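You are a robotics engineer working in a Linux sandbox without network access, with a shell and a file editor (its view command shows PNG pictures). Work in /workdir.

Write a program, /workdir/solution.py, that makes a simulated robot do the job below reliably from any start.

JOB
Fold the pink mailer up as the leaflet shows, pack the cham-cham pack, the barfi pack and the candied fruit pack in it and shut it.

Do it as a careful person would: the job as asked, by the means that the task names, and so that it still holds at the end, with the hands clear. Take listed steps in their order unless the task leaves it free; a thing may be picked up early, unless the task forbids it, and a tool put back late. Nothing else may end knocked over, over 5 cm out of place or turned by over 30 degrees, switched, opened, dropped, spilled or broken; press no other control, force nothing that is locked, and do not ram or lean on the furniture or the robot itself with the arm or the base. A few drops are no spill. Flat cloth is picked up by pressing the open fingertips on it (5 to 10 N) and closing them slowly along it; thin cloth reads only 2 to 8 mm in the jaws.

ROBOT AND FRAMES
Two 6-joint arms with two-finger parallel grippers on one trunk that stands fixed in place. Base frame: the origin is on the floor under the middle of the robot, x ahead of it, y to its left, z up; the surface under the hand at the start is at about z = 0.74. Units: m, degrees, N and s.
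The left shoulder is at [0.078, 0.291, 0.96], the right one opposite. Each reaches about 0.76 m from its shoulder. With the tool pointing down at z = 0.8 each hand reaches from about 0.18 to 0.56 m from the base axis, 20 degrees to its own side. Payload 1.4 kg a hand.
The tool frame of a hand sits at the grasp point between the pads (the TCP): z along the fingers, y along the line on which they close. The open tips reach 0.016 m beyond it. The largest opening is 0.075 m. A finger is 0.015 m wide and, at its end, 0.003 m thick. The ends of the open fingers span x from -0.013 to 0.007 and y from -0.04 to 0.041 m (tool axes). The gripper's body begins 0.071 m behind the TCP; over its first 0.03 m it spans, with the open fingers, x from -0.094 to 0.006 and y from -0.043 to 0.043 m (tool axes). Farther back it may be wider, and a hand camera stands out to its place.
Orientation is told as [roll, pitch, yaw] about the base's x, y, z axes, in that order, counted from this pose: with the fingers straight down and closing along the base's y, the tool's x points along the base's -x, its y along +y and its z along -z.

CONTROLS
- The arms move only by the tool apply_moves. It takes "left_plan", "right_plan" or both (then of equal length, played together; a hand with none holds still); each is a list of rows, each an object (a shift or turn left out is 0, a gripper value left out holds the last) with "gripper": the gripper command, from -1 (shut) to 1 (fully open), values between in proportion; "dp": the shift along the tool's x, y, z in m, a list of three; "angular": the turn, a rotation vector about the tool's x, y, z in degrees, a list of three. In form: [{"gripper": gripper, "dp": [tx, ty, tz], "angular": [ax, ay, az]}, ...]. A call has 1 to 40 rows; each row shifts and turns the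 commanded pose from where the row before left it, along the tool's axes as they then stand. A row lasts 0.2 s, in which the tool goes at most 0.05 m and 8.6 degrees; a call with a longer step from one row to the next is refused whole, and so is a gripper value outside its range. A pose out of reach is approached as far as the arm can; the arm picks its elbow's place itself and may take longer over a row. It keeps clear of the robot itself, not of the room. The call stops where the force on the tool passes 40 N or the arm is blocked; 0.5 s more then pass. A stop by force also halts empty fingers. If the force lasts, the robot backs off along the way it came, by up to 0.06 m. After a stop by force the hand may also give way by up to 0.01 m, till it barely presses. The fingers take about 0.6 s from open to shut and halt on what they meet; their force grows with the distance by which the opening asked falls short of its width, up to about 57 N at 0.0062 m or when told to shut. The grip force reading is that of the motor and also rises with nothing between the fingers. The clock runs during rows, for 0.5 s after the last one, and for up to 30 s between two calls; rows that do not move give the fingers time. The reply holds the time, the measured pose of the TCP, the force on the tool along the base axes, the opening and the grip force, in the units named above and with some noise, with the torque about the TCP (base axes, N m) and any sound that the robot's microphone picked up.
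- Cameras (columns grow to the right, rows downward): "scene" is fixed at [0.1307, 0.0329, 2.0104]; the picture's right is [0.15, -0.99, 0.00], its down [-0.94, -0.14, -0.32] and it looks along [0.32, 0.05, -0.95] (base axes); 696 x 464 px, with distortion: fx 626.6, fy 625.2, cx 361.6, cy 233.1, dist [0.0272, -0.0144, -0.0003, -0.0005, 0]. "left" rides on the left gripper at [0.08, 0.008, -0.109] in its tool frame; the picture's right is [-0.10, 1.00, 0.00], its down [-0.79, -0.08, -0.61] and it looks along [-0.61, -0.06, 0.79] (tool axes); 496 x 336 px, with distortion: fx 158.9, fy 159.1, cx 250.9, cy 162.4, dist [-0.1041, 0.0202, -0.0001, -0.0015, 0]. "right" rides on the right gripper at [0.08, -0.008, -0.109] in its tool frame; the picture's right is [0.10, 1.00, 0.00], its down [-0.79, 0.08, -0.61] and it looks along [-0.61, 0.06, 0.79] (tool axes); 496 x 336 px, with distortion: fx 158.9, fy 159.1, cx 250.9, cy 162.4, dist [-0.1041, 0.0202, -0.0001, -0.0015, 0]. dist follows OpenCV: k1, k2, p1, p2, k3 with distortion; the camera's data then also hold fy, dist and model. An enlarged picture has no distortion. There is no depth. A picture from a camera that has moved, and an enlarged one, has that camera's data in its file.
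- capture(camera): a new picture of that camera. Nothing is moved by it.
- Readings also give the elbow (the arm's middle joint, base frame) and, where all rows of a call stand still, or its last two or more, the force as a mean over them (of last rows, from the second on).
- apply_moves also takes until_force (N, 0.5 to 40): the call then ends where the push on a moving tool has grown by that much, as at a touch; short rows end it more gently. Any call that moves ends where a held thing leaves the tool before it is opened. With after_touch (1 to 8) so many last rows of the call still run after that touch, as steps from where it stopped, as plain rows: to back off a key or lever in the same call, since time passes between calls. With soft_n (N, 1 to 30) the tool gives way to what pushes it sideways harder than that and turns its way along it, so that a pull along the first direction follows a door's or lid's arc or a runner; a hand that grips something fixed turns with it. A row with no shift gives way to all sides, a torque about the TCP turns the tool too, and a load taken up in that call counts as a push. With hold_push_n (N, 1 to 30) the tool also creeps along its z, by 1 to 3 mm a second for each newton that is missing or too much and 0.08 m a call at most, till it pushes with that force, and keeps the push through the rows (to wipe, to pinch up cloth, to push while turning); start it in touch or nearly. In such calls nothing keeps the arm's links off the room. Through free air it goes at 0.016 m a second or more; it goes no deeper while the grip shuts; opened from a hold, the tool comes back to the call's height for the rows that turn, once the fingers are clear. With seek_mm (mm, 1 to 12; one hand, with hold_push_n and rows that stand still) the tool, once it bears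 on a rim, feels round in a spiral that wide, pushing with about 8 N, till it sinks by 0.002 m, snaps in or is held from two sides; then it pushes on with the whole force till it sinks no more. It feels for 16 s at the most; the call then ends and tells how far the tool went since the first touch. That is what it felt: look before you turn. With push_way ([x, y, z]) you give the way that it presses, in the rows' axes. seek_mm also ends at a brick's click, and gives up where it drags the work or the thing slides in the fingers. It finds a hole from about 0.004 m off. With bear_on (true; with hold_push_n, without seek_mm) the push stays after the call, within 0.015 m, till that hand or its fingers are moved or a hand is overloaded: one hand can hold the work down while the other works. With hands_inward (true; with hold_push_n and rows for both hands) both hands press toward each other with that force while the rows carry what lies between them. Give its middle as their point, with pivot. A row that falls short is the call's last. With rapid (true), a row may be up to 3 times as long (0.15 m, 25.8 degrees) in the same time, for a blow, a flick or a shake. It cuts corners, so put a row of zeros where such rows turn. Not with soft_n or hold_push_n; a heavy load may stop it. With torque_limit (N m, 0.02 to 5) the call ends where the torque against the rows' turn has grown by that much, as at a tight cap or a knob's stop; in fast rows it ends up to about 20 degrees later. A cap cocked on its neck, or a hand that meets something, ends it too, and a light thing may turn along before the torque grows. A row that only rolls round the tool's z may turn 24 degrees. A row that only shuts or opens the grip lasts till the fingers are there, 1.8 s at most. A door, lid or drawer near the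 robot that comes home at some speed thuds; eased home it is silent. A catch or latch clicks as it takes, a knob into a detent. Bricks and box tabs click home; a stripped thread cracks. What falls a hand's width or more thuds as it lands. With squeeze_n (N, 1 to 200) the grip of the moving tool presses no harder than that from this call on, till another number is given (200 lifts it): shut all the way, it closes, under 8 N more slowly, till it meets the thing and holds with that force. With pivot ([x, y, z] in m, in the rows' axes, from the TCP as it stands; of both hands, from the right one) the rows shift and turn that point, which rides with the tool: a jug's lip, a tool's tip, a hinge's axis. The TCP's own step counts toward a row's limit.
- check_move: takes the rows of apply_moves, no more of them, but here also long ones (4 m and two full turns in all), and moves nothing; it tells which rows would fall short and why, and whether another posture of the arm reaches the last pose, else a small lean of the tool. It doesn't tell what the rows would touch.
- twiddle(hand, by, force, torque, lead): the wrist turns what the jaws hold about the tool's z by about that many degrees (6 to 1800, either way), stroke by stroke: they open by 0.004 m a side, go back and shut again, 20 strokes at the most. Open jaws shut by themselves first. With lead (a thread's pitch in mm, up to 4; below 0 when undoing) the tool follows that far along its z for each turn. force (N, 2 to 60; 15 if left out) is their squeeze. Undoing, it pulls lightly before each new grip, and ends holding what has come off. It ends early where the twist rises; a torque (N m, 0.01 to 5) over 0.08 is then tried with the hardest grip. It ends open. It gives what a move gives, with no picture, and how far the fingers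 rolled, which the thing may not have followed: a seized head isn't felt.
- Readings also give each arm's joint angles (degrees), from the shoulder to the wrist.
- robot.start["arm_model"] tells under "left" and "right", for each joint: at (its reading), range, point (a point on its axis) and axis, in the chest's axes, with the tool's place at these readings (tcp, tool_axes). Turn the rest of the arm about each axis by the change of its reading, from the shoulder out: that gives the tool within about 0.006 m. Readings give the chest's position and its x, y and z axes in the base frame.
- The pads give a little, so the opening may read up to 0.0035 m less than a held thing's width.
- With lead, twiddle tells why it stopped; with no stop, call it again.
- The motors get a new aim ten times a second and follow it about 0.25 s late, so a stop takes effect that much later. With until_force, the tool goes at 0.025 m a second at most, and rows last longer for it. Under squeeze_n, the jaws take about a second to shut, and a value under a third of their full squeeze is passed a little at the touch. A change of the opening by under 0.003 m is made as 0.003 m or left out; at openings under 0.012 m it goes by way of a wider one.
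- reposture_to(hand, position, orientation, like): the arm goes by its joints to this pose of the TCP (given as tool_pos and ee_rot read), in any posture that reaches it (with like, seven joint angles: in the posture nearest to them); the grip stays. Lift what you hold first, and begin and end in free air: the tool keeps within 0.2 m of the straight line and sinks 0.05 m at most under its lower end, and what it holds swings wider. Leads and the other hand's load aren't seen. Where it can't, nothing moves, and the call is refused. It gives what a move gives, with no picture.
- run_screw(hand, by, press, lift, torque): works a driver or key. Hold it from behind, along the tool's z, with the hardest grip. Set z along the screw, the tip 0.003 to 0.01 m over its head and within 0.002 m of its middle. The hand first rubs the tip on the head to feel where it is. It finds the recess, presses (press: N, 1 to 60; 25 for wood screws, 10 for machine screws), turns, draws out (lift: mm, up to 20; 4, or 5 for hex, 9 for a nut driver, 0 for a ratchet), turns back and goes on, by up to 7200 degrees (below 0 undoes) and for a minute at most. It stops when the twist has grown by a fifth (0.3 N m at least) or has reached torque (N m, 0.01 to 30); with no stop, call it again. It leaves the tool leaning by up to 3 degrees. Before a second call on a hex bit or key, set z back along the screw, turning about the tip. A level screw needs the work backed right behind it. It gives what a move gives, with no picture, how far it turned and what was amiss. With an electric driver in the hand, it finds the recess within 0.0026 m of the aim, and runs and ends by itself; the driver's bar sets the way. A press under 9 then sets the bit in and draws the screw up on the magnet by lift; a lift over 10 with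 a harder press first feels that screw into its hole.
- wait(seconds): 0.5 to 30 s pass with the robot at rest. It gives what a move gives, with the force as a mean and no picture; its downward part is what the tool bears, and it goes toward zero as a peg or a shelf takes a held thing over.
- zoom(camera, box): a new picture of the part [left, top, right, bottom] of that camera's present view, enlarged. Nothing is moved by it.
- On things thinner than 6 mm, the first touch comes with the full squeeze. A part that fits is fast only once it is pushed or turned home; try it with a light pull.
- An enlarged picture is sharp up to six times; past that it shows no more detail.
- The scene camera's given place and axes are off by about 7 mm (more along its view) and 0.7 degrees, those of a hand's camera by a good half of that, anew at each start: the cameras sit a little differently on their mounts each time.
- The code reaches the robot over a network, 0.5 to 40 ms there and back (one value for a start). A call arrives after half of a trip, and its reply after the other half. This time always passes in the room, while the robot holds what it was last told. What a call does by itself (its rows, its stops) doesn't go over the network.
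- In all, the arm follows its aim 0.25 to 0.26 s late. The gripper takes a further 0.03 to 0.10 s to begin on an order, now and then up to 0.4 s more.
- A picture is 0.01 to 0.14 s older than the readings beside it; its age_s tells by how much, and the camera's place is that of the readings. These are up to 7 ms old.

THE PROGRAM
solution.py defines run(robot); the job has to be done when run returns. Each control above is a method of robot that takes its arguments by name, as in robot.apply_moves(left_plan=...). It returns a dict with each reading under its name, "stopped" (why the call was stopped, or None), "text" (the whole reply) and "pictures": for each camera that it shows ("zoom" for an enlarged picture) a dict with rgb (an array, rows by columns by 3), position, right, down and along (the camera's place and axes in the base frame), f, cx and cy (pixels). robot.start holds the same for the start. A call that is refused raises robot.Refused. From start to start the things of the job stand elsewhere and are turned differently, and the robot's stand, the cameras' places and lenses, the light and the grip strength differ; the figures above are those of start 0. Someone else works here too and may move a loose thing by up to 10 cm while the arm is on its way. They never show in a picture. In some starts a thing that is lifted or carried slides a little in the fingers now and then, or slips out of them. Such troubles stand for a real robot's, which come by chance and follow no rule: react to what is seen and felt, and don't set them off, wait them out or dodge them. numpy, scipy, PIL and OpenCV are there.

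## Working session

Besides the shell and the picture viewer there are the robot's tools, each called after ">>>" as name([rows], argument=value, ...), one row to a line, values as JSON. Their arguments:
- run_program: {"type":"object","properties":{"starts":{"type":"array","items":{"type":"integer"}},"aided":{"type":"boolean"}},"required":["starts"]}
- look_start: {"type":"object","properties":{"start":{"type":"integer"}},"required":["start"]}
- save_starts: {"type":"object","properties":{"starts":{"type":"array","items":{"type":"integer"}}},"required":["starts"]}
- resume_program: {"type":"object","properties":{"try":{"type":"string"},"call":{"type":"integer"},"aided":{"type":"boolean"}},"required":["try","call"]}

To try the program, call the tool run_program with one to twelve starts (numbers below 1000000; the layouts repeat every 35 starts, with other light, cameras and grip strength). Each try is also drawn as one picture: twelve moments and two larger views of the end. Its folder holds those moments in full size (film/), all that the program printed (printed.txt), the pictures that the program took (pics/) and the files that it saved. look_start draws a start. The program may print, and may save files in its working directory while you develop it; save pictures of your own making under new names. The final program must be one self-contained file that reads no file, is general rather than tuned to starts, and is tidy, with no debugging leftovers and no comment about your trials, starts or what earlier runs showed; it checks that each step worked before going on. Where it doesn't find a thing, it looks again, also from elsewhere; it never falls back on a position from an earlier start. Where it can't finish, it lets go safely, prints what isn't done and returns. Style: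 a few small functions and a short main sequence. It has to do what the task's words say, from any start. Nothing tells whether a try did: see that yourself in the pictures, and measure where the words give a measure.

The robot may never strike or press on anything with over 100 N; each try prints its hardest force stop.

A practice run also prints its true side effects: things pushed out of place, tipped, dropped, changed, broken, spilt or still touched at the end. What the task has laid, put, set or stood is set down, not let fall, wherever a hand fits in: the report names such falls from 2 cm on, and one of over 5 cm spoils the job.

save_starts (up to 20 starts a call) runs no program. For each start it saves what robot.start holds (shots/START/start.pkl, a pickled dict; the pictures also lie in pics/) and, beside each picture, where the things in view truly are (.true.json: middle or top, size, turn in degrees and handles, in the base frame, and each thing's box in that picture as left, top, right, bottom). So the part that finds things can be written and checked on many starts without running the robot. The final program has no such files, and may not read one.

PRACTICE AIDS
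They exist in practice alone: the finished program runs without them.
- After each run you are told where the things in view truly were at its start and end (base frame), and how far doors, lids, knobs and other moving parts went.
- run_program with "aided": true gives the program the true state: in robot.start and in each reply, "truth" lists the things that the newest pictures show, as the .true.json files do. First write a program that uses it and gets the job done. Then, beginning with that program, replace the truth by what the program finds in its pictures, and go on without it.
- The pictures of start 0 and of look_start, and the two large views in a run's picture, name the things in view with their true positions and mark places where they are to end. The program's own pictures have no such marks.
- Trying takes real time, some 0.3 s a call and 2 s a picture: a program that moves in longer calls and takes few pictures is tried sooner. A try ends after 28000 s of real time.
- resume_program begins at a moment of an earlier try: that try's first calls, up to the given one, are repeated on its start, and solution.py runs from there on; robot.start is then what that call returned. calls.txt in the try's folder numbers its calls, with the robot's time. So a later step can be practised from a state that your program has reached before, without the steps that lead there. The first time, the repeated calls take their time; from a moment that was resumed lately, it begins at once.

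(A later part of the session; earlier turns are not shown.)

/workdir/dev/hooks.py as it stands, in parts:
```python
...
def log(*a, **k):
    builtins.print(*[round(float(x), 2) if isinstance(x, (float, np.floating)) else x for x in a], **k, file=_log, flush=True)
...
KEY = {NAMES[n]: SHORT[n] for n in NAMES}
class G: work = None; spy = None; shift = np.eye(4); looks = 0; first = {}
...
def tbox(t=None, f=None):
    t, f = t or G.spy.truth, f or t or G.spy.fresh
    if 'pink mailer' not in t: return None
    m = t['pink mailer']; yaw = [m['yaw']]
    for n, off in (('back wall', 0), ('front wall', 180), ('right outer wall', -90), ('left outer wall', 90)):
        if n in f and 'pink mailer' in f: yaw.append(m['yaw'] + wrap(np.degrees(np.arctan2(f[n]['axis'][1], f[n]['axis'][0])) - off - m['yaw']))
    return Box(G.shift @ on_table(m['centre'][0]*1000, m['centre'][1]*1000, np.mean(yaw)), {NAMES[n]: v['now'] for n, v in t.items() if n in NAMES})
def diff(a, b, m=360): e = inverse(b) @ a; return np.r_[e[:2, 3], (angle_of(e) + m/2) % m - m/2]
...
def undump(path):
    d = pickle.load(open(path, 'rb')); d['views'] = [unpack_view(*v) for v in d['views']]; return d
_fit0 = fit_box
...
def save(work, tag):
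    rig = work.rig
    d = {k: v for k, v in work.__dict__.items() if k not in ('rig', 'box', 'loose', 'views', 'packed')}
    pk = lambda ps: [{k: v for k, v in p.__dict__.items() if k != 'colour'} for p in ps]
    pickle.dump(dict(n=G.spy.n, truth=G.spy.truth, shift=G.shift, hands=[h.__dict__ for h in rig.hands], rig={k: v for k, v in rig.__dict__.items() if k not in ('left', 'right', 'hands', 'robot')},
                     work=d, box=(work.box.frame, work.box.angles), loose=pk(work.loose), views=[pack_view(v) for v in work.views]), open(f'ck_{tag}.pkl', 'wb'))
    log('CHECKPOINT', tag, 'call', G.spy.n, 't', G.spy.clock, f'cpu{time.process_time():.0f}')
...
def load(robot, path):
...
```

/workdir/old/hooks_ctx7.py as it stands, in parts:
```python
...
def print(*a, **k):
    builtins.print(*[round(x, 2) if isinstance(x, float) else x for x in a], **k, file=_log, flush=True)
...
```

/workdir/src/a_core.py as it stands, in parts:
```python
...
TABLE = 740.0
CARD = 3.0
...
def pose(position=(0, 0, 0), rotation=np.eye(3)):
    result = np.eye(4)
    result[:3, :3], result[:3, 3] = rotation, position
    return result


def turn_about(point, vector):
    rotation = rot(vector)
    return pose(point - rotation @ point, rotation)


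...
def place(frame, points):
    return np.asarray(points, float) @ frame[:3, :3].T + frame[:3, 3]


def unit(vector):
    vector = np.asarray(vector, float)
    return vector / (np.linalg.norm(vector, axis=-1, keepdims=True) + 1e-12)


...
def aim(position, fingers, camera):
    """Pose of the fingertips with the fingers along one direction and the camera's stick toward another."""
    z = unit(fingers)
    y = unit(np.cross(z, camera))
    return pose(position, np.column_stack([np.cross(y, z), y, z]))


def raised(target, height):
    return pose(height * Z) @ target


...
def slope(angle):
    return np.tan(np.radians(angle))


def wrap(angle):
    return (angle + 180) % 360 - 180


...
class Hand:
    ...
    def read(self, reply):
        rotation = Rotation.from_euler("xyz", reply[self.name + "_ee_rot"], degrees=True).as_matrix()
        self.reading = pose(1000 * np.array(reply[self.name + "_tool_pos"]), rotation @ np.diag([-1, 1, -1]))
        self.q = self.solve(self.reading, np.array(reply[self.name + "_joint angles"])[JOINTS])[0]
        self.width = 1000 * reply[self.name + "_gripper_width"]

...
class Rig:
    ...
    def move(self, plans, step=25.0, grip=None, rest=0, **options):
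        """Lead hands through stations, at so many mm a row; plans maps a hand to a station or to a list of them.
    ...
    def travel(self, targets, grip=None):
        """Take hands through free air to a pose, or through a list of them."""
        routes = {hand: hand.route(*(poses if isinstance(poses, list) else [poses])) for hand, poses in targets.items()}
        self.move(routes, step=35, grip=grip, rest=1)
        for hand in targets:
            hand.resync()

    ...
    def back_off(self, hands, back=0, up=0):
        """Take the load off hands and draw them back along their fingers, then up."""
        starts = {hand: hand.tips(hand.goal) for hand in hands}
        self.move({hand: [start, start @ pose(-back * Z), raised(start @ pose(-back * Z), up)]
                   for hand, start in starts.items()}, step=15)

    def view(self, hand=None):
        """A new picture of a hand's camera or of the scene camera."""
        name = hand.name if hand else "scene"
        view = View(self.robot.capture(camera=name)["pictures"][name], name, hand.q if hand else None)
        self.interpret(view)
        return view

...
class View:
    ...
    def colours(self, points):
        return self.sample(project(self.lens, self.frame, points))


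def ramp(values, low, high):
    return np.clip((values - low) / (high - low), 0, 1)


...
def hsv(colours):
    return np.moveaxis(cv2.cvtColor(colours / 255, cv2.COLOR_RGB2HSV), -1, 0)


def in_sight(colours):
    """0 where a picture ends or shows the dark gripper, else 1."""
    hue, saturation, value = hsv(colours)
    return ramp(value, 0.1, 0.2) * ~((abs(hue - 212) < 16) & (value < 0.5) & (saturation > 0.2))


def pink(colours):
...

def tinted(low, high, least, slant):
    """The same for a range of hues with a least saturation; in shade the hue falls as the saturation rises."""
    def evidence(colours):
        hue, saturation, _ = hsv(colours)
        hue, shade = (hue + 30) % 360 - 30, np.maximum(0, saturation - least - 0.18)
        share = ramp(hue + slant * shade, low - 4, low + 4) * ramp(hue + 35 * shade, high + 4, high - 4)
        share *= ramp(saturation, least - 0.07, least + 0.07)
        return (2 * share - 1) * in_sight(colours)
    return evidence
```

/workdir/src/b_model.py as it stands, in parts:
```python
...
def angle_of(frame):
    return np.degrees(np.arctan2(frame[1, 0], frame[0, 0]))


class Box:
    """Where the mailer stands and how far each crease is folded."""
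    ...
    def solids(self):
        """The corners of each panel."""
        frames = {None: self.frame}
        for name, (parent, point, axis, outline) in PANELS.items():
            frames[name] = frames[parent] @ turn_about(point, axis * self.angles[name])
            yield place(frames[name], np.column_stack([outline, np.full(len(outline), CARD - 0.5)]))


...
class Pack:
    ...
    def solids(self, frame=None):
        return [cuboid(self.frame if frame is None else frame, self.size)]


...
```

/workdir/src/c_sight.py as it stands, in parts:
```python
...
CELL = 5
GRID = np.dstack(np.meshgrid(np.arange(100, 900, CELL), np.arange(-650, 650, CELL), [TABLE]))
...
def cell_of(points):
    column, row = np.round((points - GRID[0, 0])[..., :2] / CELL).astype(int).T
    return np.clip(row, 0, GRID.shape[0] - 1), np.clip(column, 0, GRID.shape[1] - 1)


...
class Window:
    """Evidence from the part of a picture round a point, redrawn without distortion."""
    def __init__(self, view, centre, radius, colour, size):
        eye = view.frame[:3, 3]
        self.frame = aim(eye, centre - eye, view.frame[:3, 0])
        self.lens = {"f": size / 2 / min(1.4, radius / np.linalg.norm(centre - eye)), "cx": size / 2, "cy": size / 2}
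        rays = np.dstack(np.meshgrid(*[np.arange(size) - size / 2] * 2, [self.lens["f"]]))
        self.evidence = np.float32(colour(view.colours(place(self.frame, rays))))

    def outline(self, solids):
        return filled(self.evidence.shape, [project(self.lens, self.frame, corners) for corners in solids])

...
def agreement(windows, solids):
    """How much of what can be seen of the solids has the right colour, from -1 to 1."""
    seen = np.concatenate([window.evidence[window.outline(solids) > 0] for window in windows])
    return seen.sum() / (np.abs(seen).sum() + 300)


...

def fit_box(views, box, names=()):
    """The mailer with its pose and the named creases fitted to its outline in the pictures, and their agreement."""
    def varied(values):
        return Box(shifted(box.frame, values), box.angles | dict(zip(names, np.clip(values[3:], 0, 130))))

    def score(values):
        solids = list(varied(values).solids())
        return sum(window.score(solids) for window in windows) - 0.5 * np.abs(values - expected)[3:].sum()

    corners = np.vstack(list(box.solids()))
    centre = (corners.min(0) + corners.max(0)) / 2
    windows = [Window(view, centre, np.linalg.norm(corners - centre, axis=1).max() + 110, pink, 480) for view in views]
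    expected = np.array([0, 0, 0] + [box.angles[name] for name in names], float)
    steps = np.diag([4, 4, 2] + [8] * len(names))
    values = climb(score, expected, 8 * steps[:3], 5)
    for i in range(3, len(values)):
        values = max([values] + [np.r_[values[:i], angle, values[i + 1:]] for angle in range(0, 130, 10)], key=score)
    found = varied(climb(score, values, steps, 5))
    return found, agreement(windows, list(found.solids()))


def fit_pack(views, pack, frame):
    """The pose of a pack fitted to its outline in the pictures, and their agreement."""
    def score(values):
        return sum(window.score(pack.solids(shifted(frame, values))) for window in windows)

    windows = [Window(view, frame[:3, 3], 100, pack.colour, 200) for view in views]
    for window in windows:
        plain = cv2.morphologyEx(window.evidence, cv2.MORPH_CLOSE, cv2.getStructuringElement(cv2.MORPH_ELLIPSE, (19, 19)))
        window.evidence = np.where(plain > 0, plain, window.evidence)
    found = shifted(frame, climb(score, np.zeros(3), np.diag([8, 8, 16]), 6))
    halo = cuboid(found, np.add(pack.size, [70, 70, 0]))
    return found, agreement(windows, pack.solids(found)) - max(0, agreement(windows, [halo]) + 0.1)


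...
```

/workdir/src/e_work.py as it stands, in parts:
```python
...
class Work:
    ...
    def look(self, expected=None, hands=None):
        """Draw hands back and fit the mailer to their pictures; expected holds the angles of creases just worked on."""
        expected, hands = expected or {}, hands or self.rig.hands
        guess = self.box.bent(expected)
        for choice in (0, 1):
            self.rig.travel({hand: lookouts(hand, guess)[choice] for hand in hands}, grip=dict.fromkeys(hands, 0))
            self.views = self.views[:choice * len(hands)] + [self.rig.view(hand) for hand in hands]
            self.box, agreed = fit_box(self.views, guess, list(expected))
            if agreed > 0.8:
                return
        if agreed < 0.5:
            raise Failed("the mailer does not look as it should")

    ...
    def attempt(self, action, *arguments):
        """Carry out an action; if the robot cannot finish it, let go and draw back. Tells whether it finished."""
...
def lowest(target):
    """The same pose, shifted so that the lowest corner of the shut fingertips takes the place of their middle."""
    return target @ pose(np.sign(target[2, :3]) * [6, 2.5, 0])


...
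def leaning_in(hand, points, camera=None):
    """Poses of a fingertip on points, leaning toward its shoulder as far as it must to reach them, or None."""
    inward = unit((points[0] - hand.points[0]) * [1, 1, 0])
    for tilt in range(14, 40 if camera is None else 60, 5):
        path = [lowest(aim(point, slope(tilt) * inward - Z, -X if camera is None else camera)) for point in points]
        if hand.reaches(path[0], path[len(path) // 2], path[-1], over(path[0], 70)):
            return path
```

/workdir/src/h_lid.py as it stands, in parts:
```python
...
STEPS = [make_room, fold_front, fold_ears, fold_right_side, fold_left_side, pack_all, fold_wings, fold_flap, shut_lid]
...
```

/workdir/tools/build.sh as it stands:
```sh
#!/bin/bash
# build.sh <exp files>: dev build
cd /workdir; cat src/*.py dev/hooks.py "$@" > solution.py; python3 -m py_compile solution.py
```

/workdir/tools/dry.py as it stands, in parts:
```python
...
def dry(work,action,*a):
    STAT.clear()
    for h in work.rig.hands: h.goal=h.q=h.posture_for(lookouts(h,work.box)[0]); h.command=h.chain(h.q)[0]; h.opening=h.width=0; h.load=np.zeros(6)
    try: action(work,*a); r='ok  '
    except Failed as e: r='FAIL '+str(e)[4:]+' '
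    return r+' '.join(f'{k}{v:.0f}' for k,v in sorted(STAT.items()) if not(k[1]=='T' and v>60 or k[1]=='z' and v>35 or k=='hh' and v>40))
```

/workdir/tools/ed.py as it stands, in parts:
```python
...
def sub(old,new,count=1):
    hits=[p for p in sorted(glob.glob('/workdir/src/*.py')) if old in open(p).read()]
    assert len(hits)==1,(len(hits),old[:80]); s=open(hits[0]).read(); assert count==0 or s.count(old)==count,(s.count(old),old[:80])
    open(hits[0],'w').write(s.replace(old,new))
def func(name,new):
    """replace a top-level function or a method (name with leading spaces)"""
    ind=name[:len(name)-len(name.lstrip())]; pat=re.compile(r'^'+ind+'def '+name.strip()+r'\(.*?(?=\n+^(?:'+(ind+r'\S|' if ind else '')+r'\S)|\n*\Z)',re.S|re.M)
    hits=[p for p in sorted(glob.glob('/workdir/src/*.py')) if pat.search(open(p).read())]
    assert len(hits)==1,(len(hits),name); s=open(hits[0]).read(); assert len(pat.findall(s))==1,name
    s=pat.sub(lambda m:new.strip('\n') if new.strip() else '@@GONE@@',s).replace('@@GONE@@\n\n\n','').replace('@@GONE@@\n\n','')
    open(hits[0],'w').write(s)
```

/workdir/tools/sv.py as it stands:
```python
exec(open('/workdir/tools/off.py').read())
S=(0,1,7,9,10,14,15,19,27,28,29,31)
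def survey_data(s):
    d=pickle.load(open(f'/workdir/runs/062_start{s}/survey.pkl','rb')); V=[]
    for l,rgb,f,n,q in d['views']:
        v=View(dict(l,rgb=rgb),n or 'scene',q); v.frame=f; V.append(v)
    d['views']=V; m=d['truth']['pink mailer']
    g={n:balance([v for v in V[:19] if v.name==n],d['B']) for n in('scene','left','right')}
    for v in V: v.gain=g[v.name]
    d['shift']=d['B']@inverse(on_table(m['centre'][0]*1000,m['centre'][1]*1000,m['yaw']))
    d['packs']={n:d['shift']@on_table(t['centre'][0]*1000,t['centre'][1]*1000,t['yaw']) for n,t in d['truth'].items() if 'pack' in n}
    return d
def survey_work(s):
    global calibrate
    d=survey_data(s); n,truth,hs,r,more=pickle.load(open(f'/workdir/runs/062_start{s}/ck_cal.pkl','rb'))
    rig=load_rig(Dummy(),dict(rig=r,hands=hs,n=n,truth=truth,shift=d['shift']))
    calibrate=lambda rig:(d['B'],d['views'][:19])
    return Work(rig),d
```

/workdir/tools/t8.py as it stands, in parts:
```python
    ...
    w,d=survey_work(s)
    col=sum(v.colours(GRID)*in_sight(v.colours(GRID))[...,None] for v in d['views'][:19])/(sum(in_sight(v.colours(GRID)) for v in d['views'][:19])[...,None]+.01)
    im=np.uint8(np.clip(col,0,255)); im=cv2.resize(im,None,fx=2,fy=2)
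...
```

View /tmp/a.png

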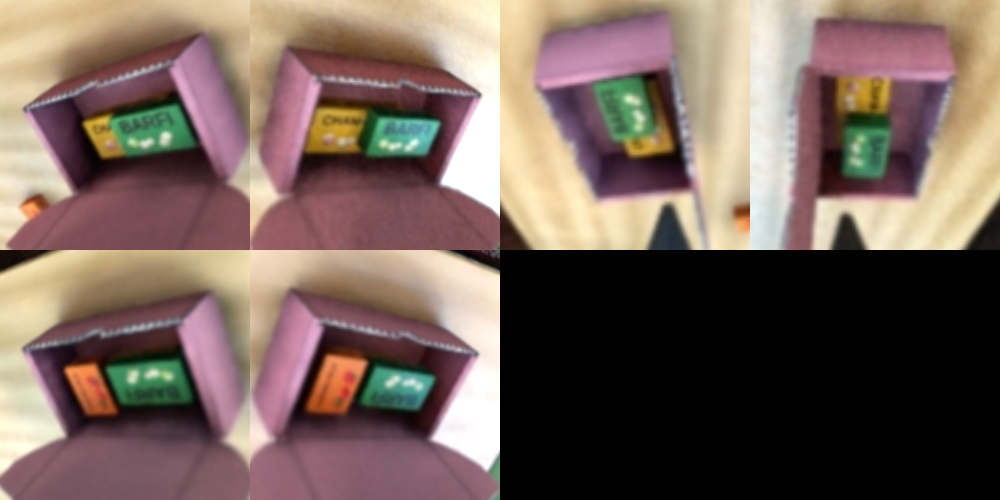

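```bash
cd /workdir; cat tools/ed.py; cat > /tmp/e.py <<'EOF'
exec(open('/workdir/tools/ed.py').read())
func('in_sight','''def in_sight(colours):
    """0 where a picture ends or shows the black and blue-grey robot, else 1."""
    hue, saturation, value = hsv(colours)
    brown = np.maximum(0, colours[..., 0] - colours[..., 2]) / 128
    return ramp(value + brown, 0.1, 0.2) * ~((abs(hue - 212) < 16) & (value < 0.5) & (saturation > 0.2))
''')
sub('''def tinted(''','''def lilac(colours):
    """1 for the mailer's colour in good light, 0 for the maroon that it shares with other things when in shade."""
    red, green, blue = np.moveaxis(colours, -1, 0)
    return ramp((blue - green - 0.2 * (red - green)) / (colours.mean(-1) + 25), 0.01, 0.05) * ramp(red, 70, 110)


def tinted(''')
sub('''        self.evidence = np.float32(colour(view.colours(place(self.frame, rays))))
''','''        self.colours = view.colours(place(self.frame, rays))
        self.evidence = np.float32(colour(self.colours))
        ways = rays @ self.frame[:3, :3].T
        self.ground = eye + ways * (TABLE - eye[2]) / np.minimum(ways[..., 2:], -1)
''')
sub('''    column, row = np.round((points - GRID[0, 0])[..., :2] / CELL).astype(int).T
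''','''    column, row = np.moveaxis(np.round((points - GRID[0, 0])[..., :2] / CELL).astype(int), -1, 0)
''')
sub('''def fit_box(views, box, names=()):
    """The mailer with its pose and the named creases fitted to its outline in the pictures, and their agreement."""''','''def fit_box(views, box, names, cluttered):
    """The mailer with its pose and the named creases fitted to its outline in the pictures, and their agreement.

    Where the background is one of the cluttered cells, only a clear lilac counts for the mailer.
    """''')
sub('''    expected = np.array([0, 0, 0] + [box''','''    for window in windows:
        doubtful = cluttered[cell_of(window.ground)]
        window.evidence[doubtful] = np.minimum(window.evidence, lilac(window.colours) * 1.15 - 0.15)[doubtful]
    expected = np.array([0, 0, 0] + [box''')
sub('''fit_box(self.views, guess, list(expected))''','''fit_box(self.views, guess, list(expected), self.others | (GRID[..., 0] < self.edge + 10))''')
EOF
python3 /tmp/e.py; cat > tools/c2.py <<'EOF'
exec(open('/workdir/tools/off.py').read())
import sys
E=[]
for run in sorted(glob.glob('/workdir/runs/'+sys.argv[1])):
    cks=sorted(glob.glob(run+'/ck_*.pkl'))
    if not cks: continue
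    w=pickle.load(open(cks[0],'rb'))['work']; cl=w['others']|(GRID[...,0]<w['edge']+10); out=''
    for f in sorted(glob.glob(run+'/look_*.pkl')):
        d=undump(f); G.shift=d['shift']; t=tbox(d['truth'],d['fresh'])
        if t is None: continue
        b,a=_fit0(d['views'],Box(d['frame'],d['angles']),d['names'],cl); e=diff(b.frame,t.frame); E.append(e)
        if d['names'] or a<.85 or abs(e).max()>5: out+=f" #{f[-7:-4]} {a:.2f} "+(str(e) if abs(e).max()>4 else '')+' '.join(f'{KEY[n]}{b.angles[n]:.0f}/{t.angles[n]:.0f}' for n in d['names'])
    print(run[14:],out)
print(np.abs(E).mean(0).round(2).tolist(),np.std(E,0).round(2).tolist())
EOF
time python3 tools/c2.py '065_*'
```

```text
import glob,re
def sub(old,new,count=1):
    hits=[p for p in sorted(glob.glob('/workdir/src/*.py')) if old in open(p).read()]
    assert len(hits)==1,(len(hits),old[:80]); s=open(hits[0]).read(); assert count==0 or s.count(old)==count,(s.count(old),old[:80])
    open(hits[0],'w').write(s.replace(old,new))
def func(name,new):
    """replace a top-level function or a method (name with leading spaces)"""
    ind=name[:len(name)-len(name.lstrip())]; pat=re.compile(r'^'+ind+'def '+name.strip()+r'\(.*?(?=\n+^(?:'+(ind+r'\S|' if ind else '')+r'\S)|\n*\Z)',re.S|re.M)
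    hits=[p for p in sorted(glob.glob('/workdir/src/*.py')) if pat.search(open(p).read())]
    assert len(hits)==1,(len(hits),name); s=open(hits[0]).read(); assert len(pat.findall(s))==1,name
    s=pat.sub(lambda m:new.strip('\n') if new.strip() else '@@GONE@@',s).replace('@@GONE@@\n\n\n','').replace('@@GONE@@\n\n','')
    open(hits[0],'w').write(s)
065_start1  #123 0.98 F4/9 #132 0.98 F10/14 #141 0.98 F14/21 #151 0.98 F84/84 #160 0.98 rbe12/12 #170 0.98 rbe97/95 #179 0.98 lbe13/14 #189 0.98 lbe102/98 #201 0.98 rfe100/93 #213 0.98 lfe94/92 #231 0.96 B88/88 #251 0.93 B86/88 ro89/90 #277 0.93 [0.5 4.4 0. ]ro91/90 lo90/90 #310 0.73  #313 0.67  #325 0.68  #328 0.61  #343 0.68  #346 0.61  #361 0.68  #364 0.61  #379 0.68  #382 0.61 
065_start19  #068 0.98 F14/10 #077 0.98 F20/20 #087 0.96 F30/84 #097 0.97 F30/75 #107 0.96 F31/76 #117 0.97 F27/76 #127 0.97 F29/76 #137 0.97 F34/75
065_start27 
065_start31  #109 0.96 F4/10 #118 0.96 F14/20 #128 0.96 F86/85 #137 0.96 rbe4/7 #147 0.96 rbe99/94 #156 0.95 lbe10/12 #166 0.96 lbe105/98 #178 0.96 rfe110/92 #190 0.97 lfe116/92 #211 0.95 B38/45 #223 0.96 [ 1.2  5.8 -2. ]B88/93 #255 0.95 B42/54 ro48/52
065_start34  #065 0.97 F6/10 #074 0.98 F16/20 #084 0.98 F84/84 #093 0.97 rbe8/12 #103 0.97 rbe104/98 #112 0.97 lbe10/12 #122 0.97 lbe98/98 #134 0.97 rfe113/92 #146 0.98 lfe96/91 #164 0.97 B90/90 #184 0.95 B90/90 ro95/90 #210 0.96 ro95/90 lo88/90 #244 0.75  #247 0.69  #261 0.72  #264 0.63  #276 0.80  #293 0.79 rw100/92 lw98/93 L0/-1 #305 0.78 T127/52 L2/1 #308 0.80 T55/52 L1/1 #317 0.98 L88/91
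065_start7  #071 0.97 F0/0 #084 0.97 F0/0 #096 0.97 F1/0 #109 0.97 F0/0 #121 0.97 F0/0 #134 0.97 F0/0 #147 0.96 F0/0 #159 0.97 F0/0
[0.88, 1.56, 0.26] [1.16, 1.25, 0.34]
real	0m38.660s
user	0m35.811s
sys	0m1.796s
```

```bash
cd /workdir; cat > tools/lw.py <<'EOF'
# lw.py files...: windows of looks with evidence, fitted (green) and true (blue) outline
exec(open('/workdir/tools/off.py').read())
import sys
from PIL import Image
W=[]; _w0=Window.__init__
def _w(s,*a): _w0(s,*a); W.append(s)
Window.__init__=_w
rows=[]
for f in sys.argv[1:]:
    run='/workdir/runs/'+f.split('/')[0]; w=pickle.load(open(sorted(glob.glob(run+'/ck_*.pkl'))[0],'rb'))['work']
    d=undump('/workdir/runs/'+f); G.shift=d['shift']; t=tbox(d['truth'],d['fresh']); W.clear()
    b,a=_fit0(d['views'],Box(d['frame'],d['angles']),d['names'],w['others']|(GRID[...,0]<w['edge']+10)); print(f,a,[(KEY[n],round(b.angles[n]),t and round(t.angles[n])) for n in d['names']]); ims=[]
    for x in W[-2:]:
        for im in (np.uint8(np.clip(x.colours*1.2,0,255)),np.uint8(np.dstack([127+127*x.evidence]*3))):
            im=np.ascontiguousarray(im)
            if len(ims)%2:
                for bb,c in((t,(0,80,255)),(b,(0,255,0))):
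                    if bb: cv2.drawContours(im,cv2.findContours(x.outline(list(bb.solids())),cv2.RETR_LIST,cv2.CHAIN_APPROX_NONE)[0],-1,c,1)
            ims.append(cv2.resize(im[70:410,70:410],(300,300),interpolation=cv2.INTER_AREA))
    while len(ims)<4: ims.append(ims[0]*0)
    rows.append(np.hstack(ims))
Image.fromarray(np.vstack(rows)).save('/tmp/a.png')
EOF
python3 tools/lw.py 065_start19/look_087.pkl 065_start34/look_305.pkl
```

```text
065_start19/look_087.pkl 0.95592296 [('F', 30, 84)]
065_start34/look_305.pkl 0.7840364 [('T', 127, 52), ('L', 2, 1)]
```

View /tmp/a.png

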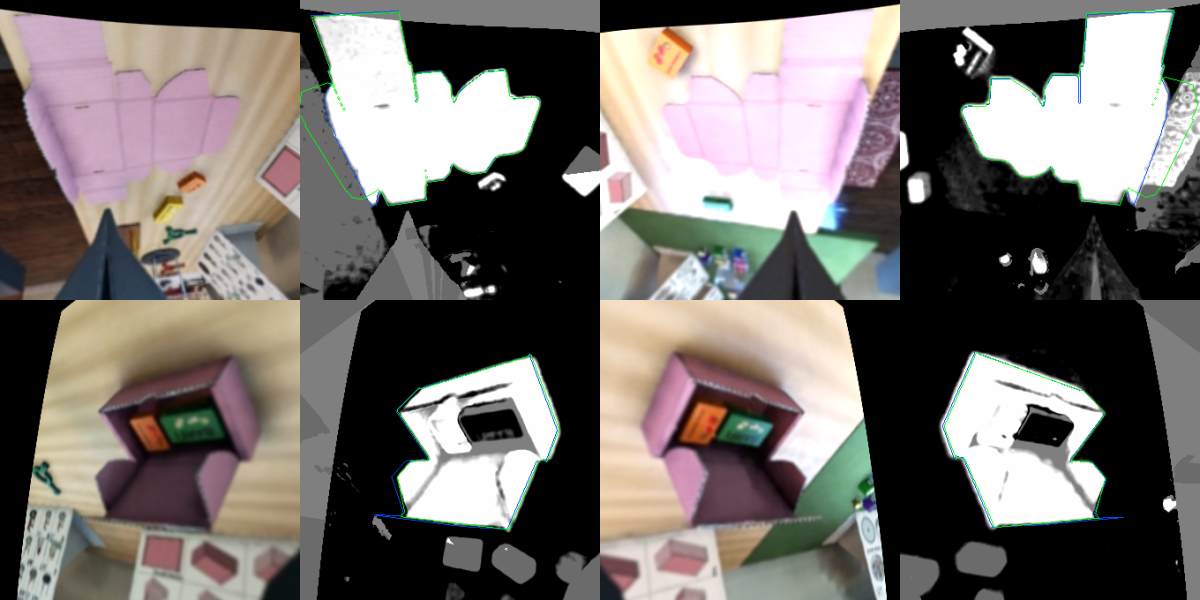

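```bash
cd /workdir; cat > /tmp/e.py <<'EOF'
exec(open('/workdir/tools/ed.py').read())
func('lilac','''def lilac(colours, lit):
    """1 for the mailer's colour where it is nearly as bright as lit, 0 for the maroon that it takes on in shade."""
    (red, green, blue), brightness = np.moveaxis(colours, -1, 0), colours.mean(-1)
    return ramp((blue - green - 0.2 * (red - green)) / (brightness + 25), 0.01, 0.05) * ramp(brightness / lit, 0.58, 0.72)
''')
sub('''        doubtful = cluttered[cell_of(window.ground)]
        window.evidence[doubtful] = np.minimum(window.evidence, lilac(window.colours) * 1.15 - 0.15)[doubtful]
''','''        doubtful = cluttered[cell_of(window.ground)]
        lit = np.percentile(np.r_[window.colours[(window.evidence > 0.9) & ~doubtful].mean(-1), 100], 70)
        window.evidence[doubtful] = np.minimum(window.evidence, 1.3 * lilac(window.colours, lit) - 0.3)[doubtful]
''')
sub("- 0.5 * np.abs(values - expected)[3:].sum()","- 4 * np.abs(values - expected)[3:].sum()")
sub("if agreed > 0.8:","if agreed > 0.88:")
EOF
python3 /tmp/e.py; time python3 tools/c2.py '06[345]_start[139]*'
```

```text
063_start14  #068 0.98 F6/10 #078 0.98 F7/10 #088 0.98 F9/9 #098 0.98 F7/9 #108 0.98 F8/9 #118 0.98 F6/9 #128 0.98 F21/21 #138 0.98 F20/21
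063_start19  #081 0.99 F6/9 #091 0.99 F8/9 #101 0.99 F8/9 #111 0.99 F8/9 #121 0.99 F7/9 #131 0.99 F8/9 #141 0.99 F8/9 #151 0.99 F8/9
063_start34  #072 0.97 F7/10 #082 0.97 F8/10 #092 0.97 F9/10 #102 0.97 F10/10 #112 0.97 F9/10 #122 0.97 F12/10 #132 0.97 F9/10 #142 0.97 F10/10
063_start9  #075 0.98 F6/10 #084 0.98 F15/18 #094 0.98 F84/84 #112 0.98 rbe10/11 #122 0.98 rbe99/96 #131 0.98 lbe10/12 #141 0.98 lbe97/96 #153 0.98 rfe94/92 #165 0.98 lfe94/92 #183 0.93 B90/90 #207 0.92 B90/90 ro90/90 #234 0.90 ro89/90 lo90/90 #246 0.71  #249 0.68  #265 0.71  #268 0.68  #284 0.63  #287 0.59  #302 0.64  #305 0.58  #316 0.65  #319 0.59 
064_start9  #183 0.93 B90/90
065_start1  #123 0.98 F4/9 #132 0.98 F10/14 #141 0.98 F14/21 #151 0.98 F84/84 #160 0.98 rbe12/12 #170 0.98 rbe96/95 #179 0.98 lbe12/14 #189 0.98 lbe96/98 #201 0.98 rfe94/93 #213 0.98 lfe94/92 #231 0.94 B88/88 #251 0.90 B86/88 ro89/90 #277 0.89 ro90/90 lo90/90 #310 0.69  #313 0.65  #325 0.65  #328 0.59  #343 0.65  #346 0.59  #361 0.65  #364 0.59  #379 0.65  #382 0.59 
065_start19  #068 0.98 F8/10 #077 0.98 F20/20 #087 0.98 F83/84 #097 0.98 F74/75 #107 0.98 F74/76 #117 0.98 F75/76 #127 0.98 F75/76 #137 0.98 F74/75
065_start31  #109 0.96 F4/10 #118 0.96 F14/20 #128 0.96 F86/85 #137 0.96 rbe6/7 #147 0.96 rbe98/94 #156 0.95 lbe10/12 #166 0.96 lbe103/98 #178 0.96 rfe94/92 #190 0.97 lfe94/92 #211 0.95 B38/45 #223 0.95 B86/93 #255 0.95 B42/54 ro48/52
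065_start34  #065 0.97 F6/10 #074 0.98 F16/20 #084 0.98 F84/84 #093 0.97 rbe10/12 #103 0.97 rbe103/98 #112 0.97 lbe10/12 #122 0.97 lbe96/98 #134 0.97 rfe94/92 #146 0.98 lfe94/91 #164 0.97 B90/90 #184 0.95 B90/90 ro93/90 #210 0.96 ro95/90 lo88/90 #244 0.75  #247 0.69  #261 0.72  #264 0.63  #276 0.80  #293 0.78 rw99/92 lw96/93 L0/-1 #305 0.78 T54/52 L2/1 #308 0.80 T55/52 L1/1 #317 0.98 L88/91
[1.02, 1.64, 0.3] [1.28, 1.14, 0.36]
real	0m50.312s
user	0m47.068s
sys	0m2.425s
```

```bash
cd /workdir; awk '/CHECKPOINT fold_front/{f=1} f' runs/065_start27/log.txt | cut -c1-150 | sed -E 's/ cpu.*//' | head -32;  echo; awk '/CHECKPOINT fold_front/{f=1} f' runs/065_start7/log.txt | cut -c1-150 | sed -E 's/ cpu.*//' | head -16
```

```text
CHECKPOINT fold_front call 56 t 90.4
#57 t94 look:870 l[159 96 230] e[-1 1 0] r0 w0.0 r[-158 -20 237] e[2 1 7] r1 w0.0 | [515 25 y70] 
LOOK #59 agreed 0.97 [515 25 y70] moved [-0.5  0.   0.1] err [ 0.  -0.2  0.4]
TRY drag
#60 t100 slide:945 l[63 74 24] e[-1 2 -1] r1 w0.0 r[-61 -58 23] e[-1 1 -2] r0 w0.0 | [515 25 y70] 
#61 t101 slide:946 l[63 75 5] e[-1 3 0] r1 w0.0 r[-61 -58 5] e[-1 1 0] r0 w0.0 | [515 25 y70] 
#62 t107 slide:947 l[62 62 6] e[-3 -1 2] r1 w0.0 r[-103 -7 6] e[-1 -3 1] r1 w0.0 | [499 -38 y41] 
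#63 t109 slide:949 l[64 59 55] e[-1 -5 1] r1 w0.0 r[-103 -8 55] e[-1 -3 0] r1 w0.0 | [499 -38 y41] 
#64 t113 look:870 l[99 180 232] e[1 -2 2] r1 w0.0 r[-125 -75 229] e[1 -1 -1] r0 w0.0 | [499 -38 y41] 
LOOK #66 agreed 0.97 [501 -39 y42] moved [ 35.  -10.5  23.5] err [ 0.8 -1.2  0.6]
TRY drag
#67 t118 slide:945 l[31 93 24] e[-4 1 -1] r0 w0.0 r[-26 -77 23] e[-2 1 -1] r0 w0.0 | [499 -38 y41] 
#68 t120 slide:946 l[32 94 5] e[-3 2 1] r1 w0.0 r[-27 -77 4] e[-2 1 -1] r0 w0.0 | [499 -38 y41] 
#69 t124 slide:947 l[43 89 6] e[-4 -4 1] r1 w0.0 r[-83 -37 6] e[-2 -4 1] r1 w0.0 | [483 -50 y24] 
#70 t126 slide:949 l[44 90 55] e[-3 -2 1] r1 w0.0 r[-80 -37 54] e[1 -4 0] r1 w0.0 | [483 -50 y24] 
#71 t130 look:870 l[55 209 229] e[1 0 -1] r0 w0.0 r[-81 -104 230] e[0 -1 0] r0 w0.0 | [483 -50 y24] 
LOOK #73 agreed 0.98 [484 -51 y24] moved [34.5 -8.5 24.6] err [ 0.2 -1.   0.3]
TRY drag
#74 t136 slide:945 l[-6 101 23] e[-4 2 -1] r1 w0.0 r[11 -82 23] e[-2 -1 -2] r0 w0.0 | [483 -50 y24] 
#75 t137 slide:946 l[-5 100 5] e[-3 1 1] r1 w0.0 r[11 -82 4] e[-2 -1 -1] r0 w0.0 | [483 -50 y24] 
#76 t143 slide:947 l[17 100 6] e[-5 -3 1] r1 w0.0 r[-73 -53 6] e[0 -4 1] r1 w0.0 | [466 -51 y4] 
#77 t145 slide:949 l[20 100 55] e[-1 -4 1] r1 w0.0 r[-72 -52 55] e[2 -3 0] r1 w0.0 | [466 -51 y4] 
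#78 t149 look:870 l[-5 218 231] e[2 2 1] r0 w0.0 r[-28 -124 230] e[1 -1 0] r0 w0.0 | [466 -51 y4] 
LOOK #80 agreed 0.97 [467 -52 y4] moved [43.  7. 35.] err [ 1.  -0.9  0.2]
TRY drag
#81 t154 slide:945 l[-24 95 25] e[-1 0 0] r0 w0.0 r[35 -74 24] e[-1 0 0] r0 w0.0 | [466 -51 y4] 
#82 t156 slide:946 l[-26 97 5] e[-3 1 1] r0 w0.0 r[33 -75 4] e[-3 -1 0] r1 w0.0 | [466 -51 y4] 
#83 t161 slide:947 l[-9 105 5] e[-7 -2 1] r1 w0.0 r[-40 -72 6] e[1 -4 1] r1 w0.0 | [452 -45 y-10] 
#84 t163 slide:949 l[-2 105 54] e[0 -2 0] r1 w0.0 r[-41 -71 54] e[1 -2 -1] r1 w0.0 | [452 -45 y-10] 
#85 t167 look:870 l[-45 207 230] e[2 2 0] r0 w0.0 r[15 -130 230] e[0 -1 0] r0 w0.0 | [452 -45 y-10] 
LOOK #87 agreed 0.98 [453 -45 y-10] moved [33.8 10.5 30.9] err [ 0.7 -0.3  0.3]
TRY drag

CHECKPOINT fold_front call 42 t 57.4
#43 t62 look:870 l[-240 164 230] e[1 0 0] r0 w0.0 r[58 4 229] e[-1 0 -1] r0 w0.0 | [305 -180 y-62] 
LOOK #45 agreed 0.97 [305 -180 y-62] moved [ 0.  -0.5  0.2] err [-0.  -0.5  0.2]
TRY drag
#46 t67 slide:945 l[-73 61 26] e[1 -2 2] r0 w0.0 r[79 -31 24] e[-1 -1 -1] r1 w0.0 | [305 -180 y-62] 
#47 t68 slide:946 l[-76 61 4] e[-2 -2 -1] r0 w0.0 r[78 -32 4] e[-2 -2 -1] r1 w0.0 | [305 -180 y-62] 
#48 t74 slide:947 l[-112 82 3] e[-5 0 -2] r1 w0.0 r[48 -2 5] e[-2 3 1] r1 w0.0 | [323 -37 y-58] 
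#49 t76 slide:949 l[-105 83 56] e[2 1 2] r0 w0.0 r[50 -4 56] e[0 2 1] r0 w0.0 | [323 -37 y-58] 
#50 t80 look:870 l[-175 147 231] e[1 1 1] r0 w0.0 r[113 -33 233] e[0 1 3] r1 w0.0 | [323 -37 y-58] 
LOOK #52 agreed 0.97 [325 -35 y-58] moved [ 28.7 -19.5  -1.9] err [-1.1  2.7  0.2]
TRY drag
#53 t85 slide:945 l[-73 68 26] e[0 -1 2] r0 w0.0 r[75 -29 25] e[-2 0 0] r0 w0.0 | [323 -37 y-58] 
#54 t87 slide:946 l[-77 68 3] e[-4 -1 -2] r1 w0.0 r[77 -31 4] e[-1 -2 -1] r0 w0.0 | [323 -37 y-58] 
#55 t89 slide:947 l[-85 72 3] e[-7 1 -1] r2 w0.0 r[71 -25 5] e[-2 2 1] r0 w0.0 | [324 -8 y-56] 
#56 t91 slide:949 l[-77 73 56] e[1 2 1] r0 w0.0 r[72 -25 55] e[-1 2 0] r0 w0.0 | [324 -8 y-56] 
#57 t95 look:870 l[-146 136 231] e[1 1 1] r0 w0.0 r[135 -54 234] e[1 1 4] r1 w0.0 | [324 -8 y-56] 
```

```bash
cd /workdir
grep CHECKPOINT runs/065_start27/log.txt; cat > dev/x2.py <<'EOF'
RESUME, UNTIL = ('065_start27', 'fold_front'), 'fold_ears'
def trial(work, turn, shift, force, step, friction=0.55, radius=92, opening=0, tilt=None):
    rig=work.rig; f=tbox().frame; c=place(f,[0,12,0])
    frames=[pose([0,shift*t,0])@turn_about(c,turn*t*Z)@f for t in np.linspace(0,1,7)]
    halfway=frames[3][:3,:3]
    pts={h:[place(fr,[0,12,CARD]+halfway.T@Y*h.side*radius) for fr in frames] for h in rig.hands}
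    paths={h:leaning_in(h,pts[h]) for h in rig.hands}
    if tilt: paths={h:[lowest(aim(p,slope(tilt)*unit((pts[h][0]-h.points[0])*[1,1,0])-Z,-X)) for p in pts[h]] for h in rig.hands}
    rig.travel({hand: [raised(path[0], 20)] for hand, path in paths.items()}, grip=dict.fromkeys(paths, opening))
    rig.move({hand: [path[0], (path[0], -force * Z)] for hand, path in paths.items()}, step=10)
    rig.move({hand: [(b, force * (friction * unit(b[:3, 3] - a[:3, 3]) - Z)) for a, b in zip(path, path[1:])] for hand, path in paths.items()}, step=step, rest=1)
    rig.back_off(paths, up=25)
    g=tbox().frame
    log('RESULT',dict(turn=turn,shift=shift,force=force,step=step,radius=radius,opening=opening,tilt=tilt),'turned',wrap(angle_of(g)-angle_of(f)),'moved',(place(g,[0,12,0])-c)[:2])
def fold_front(work):
    work.look(); k=1
    for a in (dict(force=5,step=8),dict(force=2,step=8),dict(force=12,step=8),dict(force=5,step=3),dict(force=5,step=16),dict(force=5,step=8,radius=70),dict(force=5,step=8,radius=125),dict(force=5,step=8,tilt=35),dict(force=5,step=8,opening=40)):
        k=-k; work.attempt(lambda w: trial(w,40*k,0,**a))
    for a in (dict(force=5,step=8),dict(force=2,step=8),dict(force=5,step=3),dict(force=5,step=16)):
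        work.attempt(lambda w: trial(w,0,70*k,**a)); k=-k
STEPS[1]=fold_front
EOF
tools/build.sh dev/x2.py
```

```text
CHECKPOINT make_room call 32 t 34.6 cpu7
CHECKPOINT fold_front call 56 t 90.4 cpu10
```

>>> resume_program(try="065_start27", call=56, aided=true)

```text
start 27: the program ran to its end; ended at 203 s after 55 calls; force stops 0; side effects: none; picture: runs/067_start27/film.png
truly, at the start (base frame, m): pink mailer middle [0.518, 0.027, 0.741], turned 71.0 degrees; cham-cham pack middle [0.423, -0.301, 0.752], turned 31.0 degrees; pink mailer inside top [0.514, 0.028, 0.743], turned 71.0 degrees; barfi pack middle [0.43, 0.266, 0.75], turned 34.0 degrees; candied fruit pack middle [0.73, -0.209, 0.75], turned -157.0 degrees; pink mailer tuck flap middle [0.297, 0.105, 0.741], turned to -0.0 degrees (shut 90.0, open 0.0); pink mailer lid middle [0.367, 0.08, 0.741], turned to -0.0 degrees (shut 90.0, open 0.0); pink mailer left inner wall middle [0.458, -0.144, 0.741], turned to -0.0 degrees (shut 90.0, open 0.0); pink mailer right lid wing middle [0.4, 0.172, 0.741], turned to 0.0 degrees (shut 90.0, open 0.0); pink mailer left wall top middle [0.468, -0.115, 0.741], turned to -0.0 degrees (shut 90.0, open 0.0); pink mailer left back ear middle [0.408, -0.048, 0.741], turned to 0.0 degrees (shut 90.0, open 0.0); pink mailer left lid wing middle [0.335, -0.013, 0.741], turned to 0.0 degrees (shut 90.0, open 0.0); pink mailer left outer wall middle [0.479, -0.084, 0.741], turned to -0.0 degrees (shut 90.0, open 0.0); pink mailer back wall middle [0.442, 0.053, 0.741], turned to -0.0 degrees (shut 90.0, open 0.0); pink mailer right back ear middle [0.479, 0.154, 0.741], turned to 0.0 degrees (shut 90.0, open 0.0); pink mailer left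 front ear middle [0.557, -0.101, 0.741], turned to -0.0 degrees (shut 90.0, open 0.0)
truly, at the end (base frame, m): pink mailer middle [0.559, -0.022, 0.742], turned 11.0 degrees; cham-cham pack middle [0.423, -0.301, 0.752], turned 31.0 degrees; pink mailer inside top [0.558, -0.018, 0.743], turned 11.0 degrees; barfi pack middle [0.426, 0.294, 0.75], turned 4.0 degrees; candied fruit pack middle [0.663, -0.212, 0.75], turned -157.0 degrees; pink mailer front wall middle [0.574, -0.1, 0.742], turned to 0.0 degrees (shut 90.0, open 0.0); pink mailer lid middle [0.528, 0.135, 0.742], turned to 0.0 degrees (shut 90.0, open 0.0); pink mailer back wall middle [0.543, 0.058, 0.742], turned to -0.0 degrees (shut 90.0, open 0.0); pink mailer right lid wing middle [0.624, 0.154, 0.742], turned to 0.1 degrees (shut 90.0, open 0.0); pink mailer left front ear middle [0.469, -0.12, 0.742], turned to 0.0 degrees (shut 90.0, open 0.0); pink mailer right back ear middle [0.649, 0.077, 0.742], turned to 0.1 degrees (shut 90.0, open 0.0); pink mailer tuck flap middle [0.513, 0.209, 0.742], turned to 0.0 degrees (shut 90.0, open 0.0); pink mailer left outer wall middle [0.443, -0.044, 0.742], turned to 0.0 degrees (shut 90.0, open 0.0); pink mailer right front ear middle [0.679, -0.078, 0.742], turned to 0.0 degrees (shut 90.0, open 0.0); pink mailer left lid wing middle [0.432, 0.116, 0.742], turned to 0.1 degrees (shut 90.0, open 0.0); pink mailer left back ear middle [0.438, 0.035, 0.742], turned to 0.1 degrees (shut 90.0, open 0.0)
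truly, parts that move: pink mailer tuck flap turns from 90 (shut) to 0 (open) degrees: -0 at the start, -0 to -0 on the way, 0 at the end; pink mailer lid turns from 90 (shut) to 0 (open) degrees: -0 at the start, -0 to -0 on the way, 0 at the end; pink mailer left inner wall turns from 90 (shut) to 0 (open) degrees: -0 at the start, -0 to -0 on the way, -0 at the end; pink mailer right lid wing turns from 90 (shut) to 0 (open) degrees: 0 at the start, 0 to 0.1 on the way, 0.1 at the end; pink mailer left wall top turns from 90 (shut) to 0 (open) degrees: -0 at the start, -0 to -0 on the way, -0 at the end; pink mailer left back ear turns from 90 (shut) to 0 (open) degrees: 0 at the start, 0 to 0.1 on the way, 0.1 at the end; pink mailer left lid wing turns from 90 (shut) to 0 (open) degrees: 0 at the start, 0 to 0.1 on the way, 0.1 at the end; pink mailer left outer wall turns from 90 (shut) to 0 (open) degrees: -0 at the start, -0 to 0.2 on the way, 0 at the end
```

```bash
cd /workdir; grep -E "RESULT|FAILED|Error" runs/067*/log.txt | tr -d "'"
```

```text
RESULT {turn: -40, shift: 0, force: 5, step: 8, radius: 92, opening: 0, tilt: None} turned -27.77 moved [ 5.1 -7.2]
RESULT {turn: 40, shift: 0, force: 2, step: 8, radius: 92, opening: 0, tilt: None} turned 15.07 moved [3.  3.5]
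RESULT {turn: -40, shift: 0, force: 12, step: 8, radius: 92, opening: 0, tilt: None} turned -26.48 moved [ 7.8 -8.2]
RESULT {turn: 40, shift: 0, force: 5, step: 3, radius: 92, opening: 0, tilt: None} turned 22.75 moved [-1.4  2.8]
RESULT {turn: -40, shift: 0, force: 5, step: 16, radius: 92, opening: 0, tilt: None} turned -17.42 moved [10.5 -5.5]
RESULT {turn: 40, shift: 0, force: 5, step: 8, radius: 70, opening: 0, tilt: None} turned 4.38 moved [-0.7  2.4]
RESULT {turn: -40, shift: 0, force: 5, step: 8, radius: 125, opening: 0, tilt: None} turned -26.15 moved [11.7 -6.6]
RESULT {turn: 40, shift: 0, force: 5, step: 8, radius: 92, opening: 0, tilt: 35} turned 17.68 moved [1.7 5.5]
RESULT {turn: -40, shift: 0, force: 5, step: 8, radius: 92, opening: 40, tilt: None} turned -19.98 moved [ 7.8 -5.5]
RESULT {turn: 0, shift: -70, force: 5, step: 8, radius: 92, opening: 0, tilt: None} turned -1.2 moved [  1.6 -54. ]
RESULT {turn: 0, shift: 70, force: 2, step: 8, radius: 92, opening: 0, tilt: None} turned 0.44 moved [ 0.4 44. ]
RESULT {turn: 0, shift: -70, force: 5, step: 3, radius: 92, opening: 0, tilt: None} turned -1.52 moved [  0.6 -61.9]
RESULT {turn: 0, shift: 70, force: 5, step: 16, radius: 92, opening: 0, tilt: None} turned 0.42 moved [ 1.5 49. ]
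```

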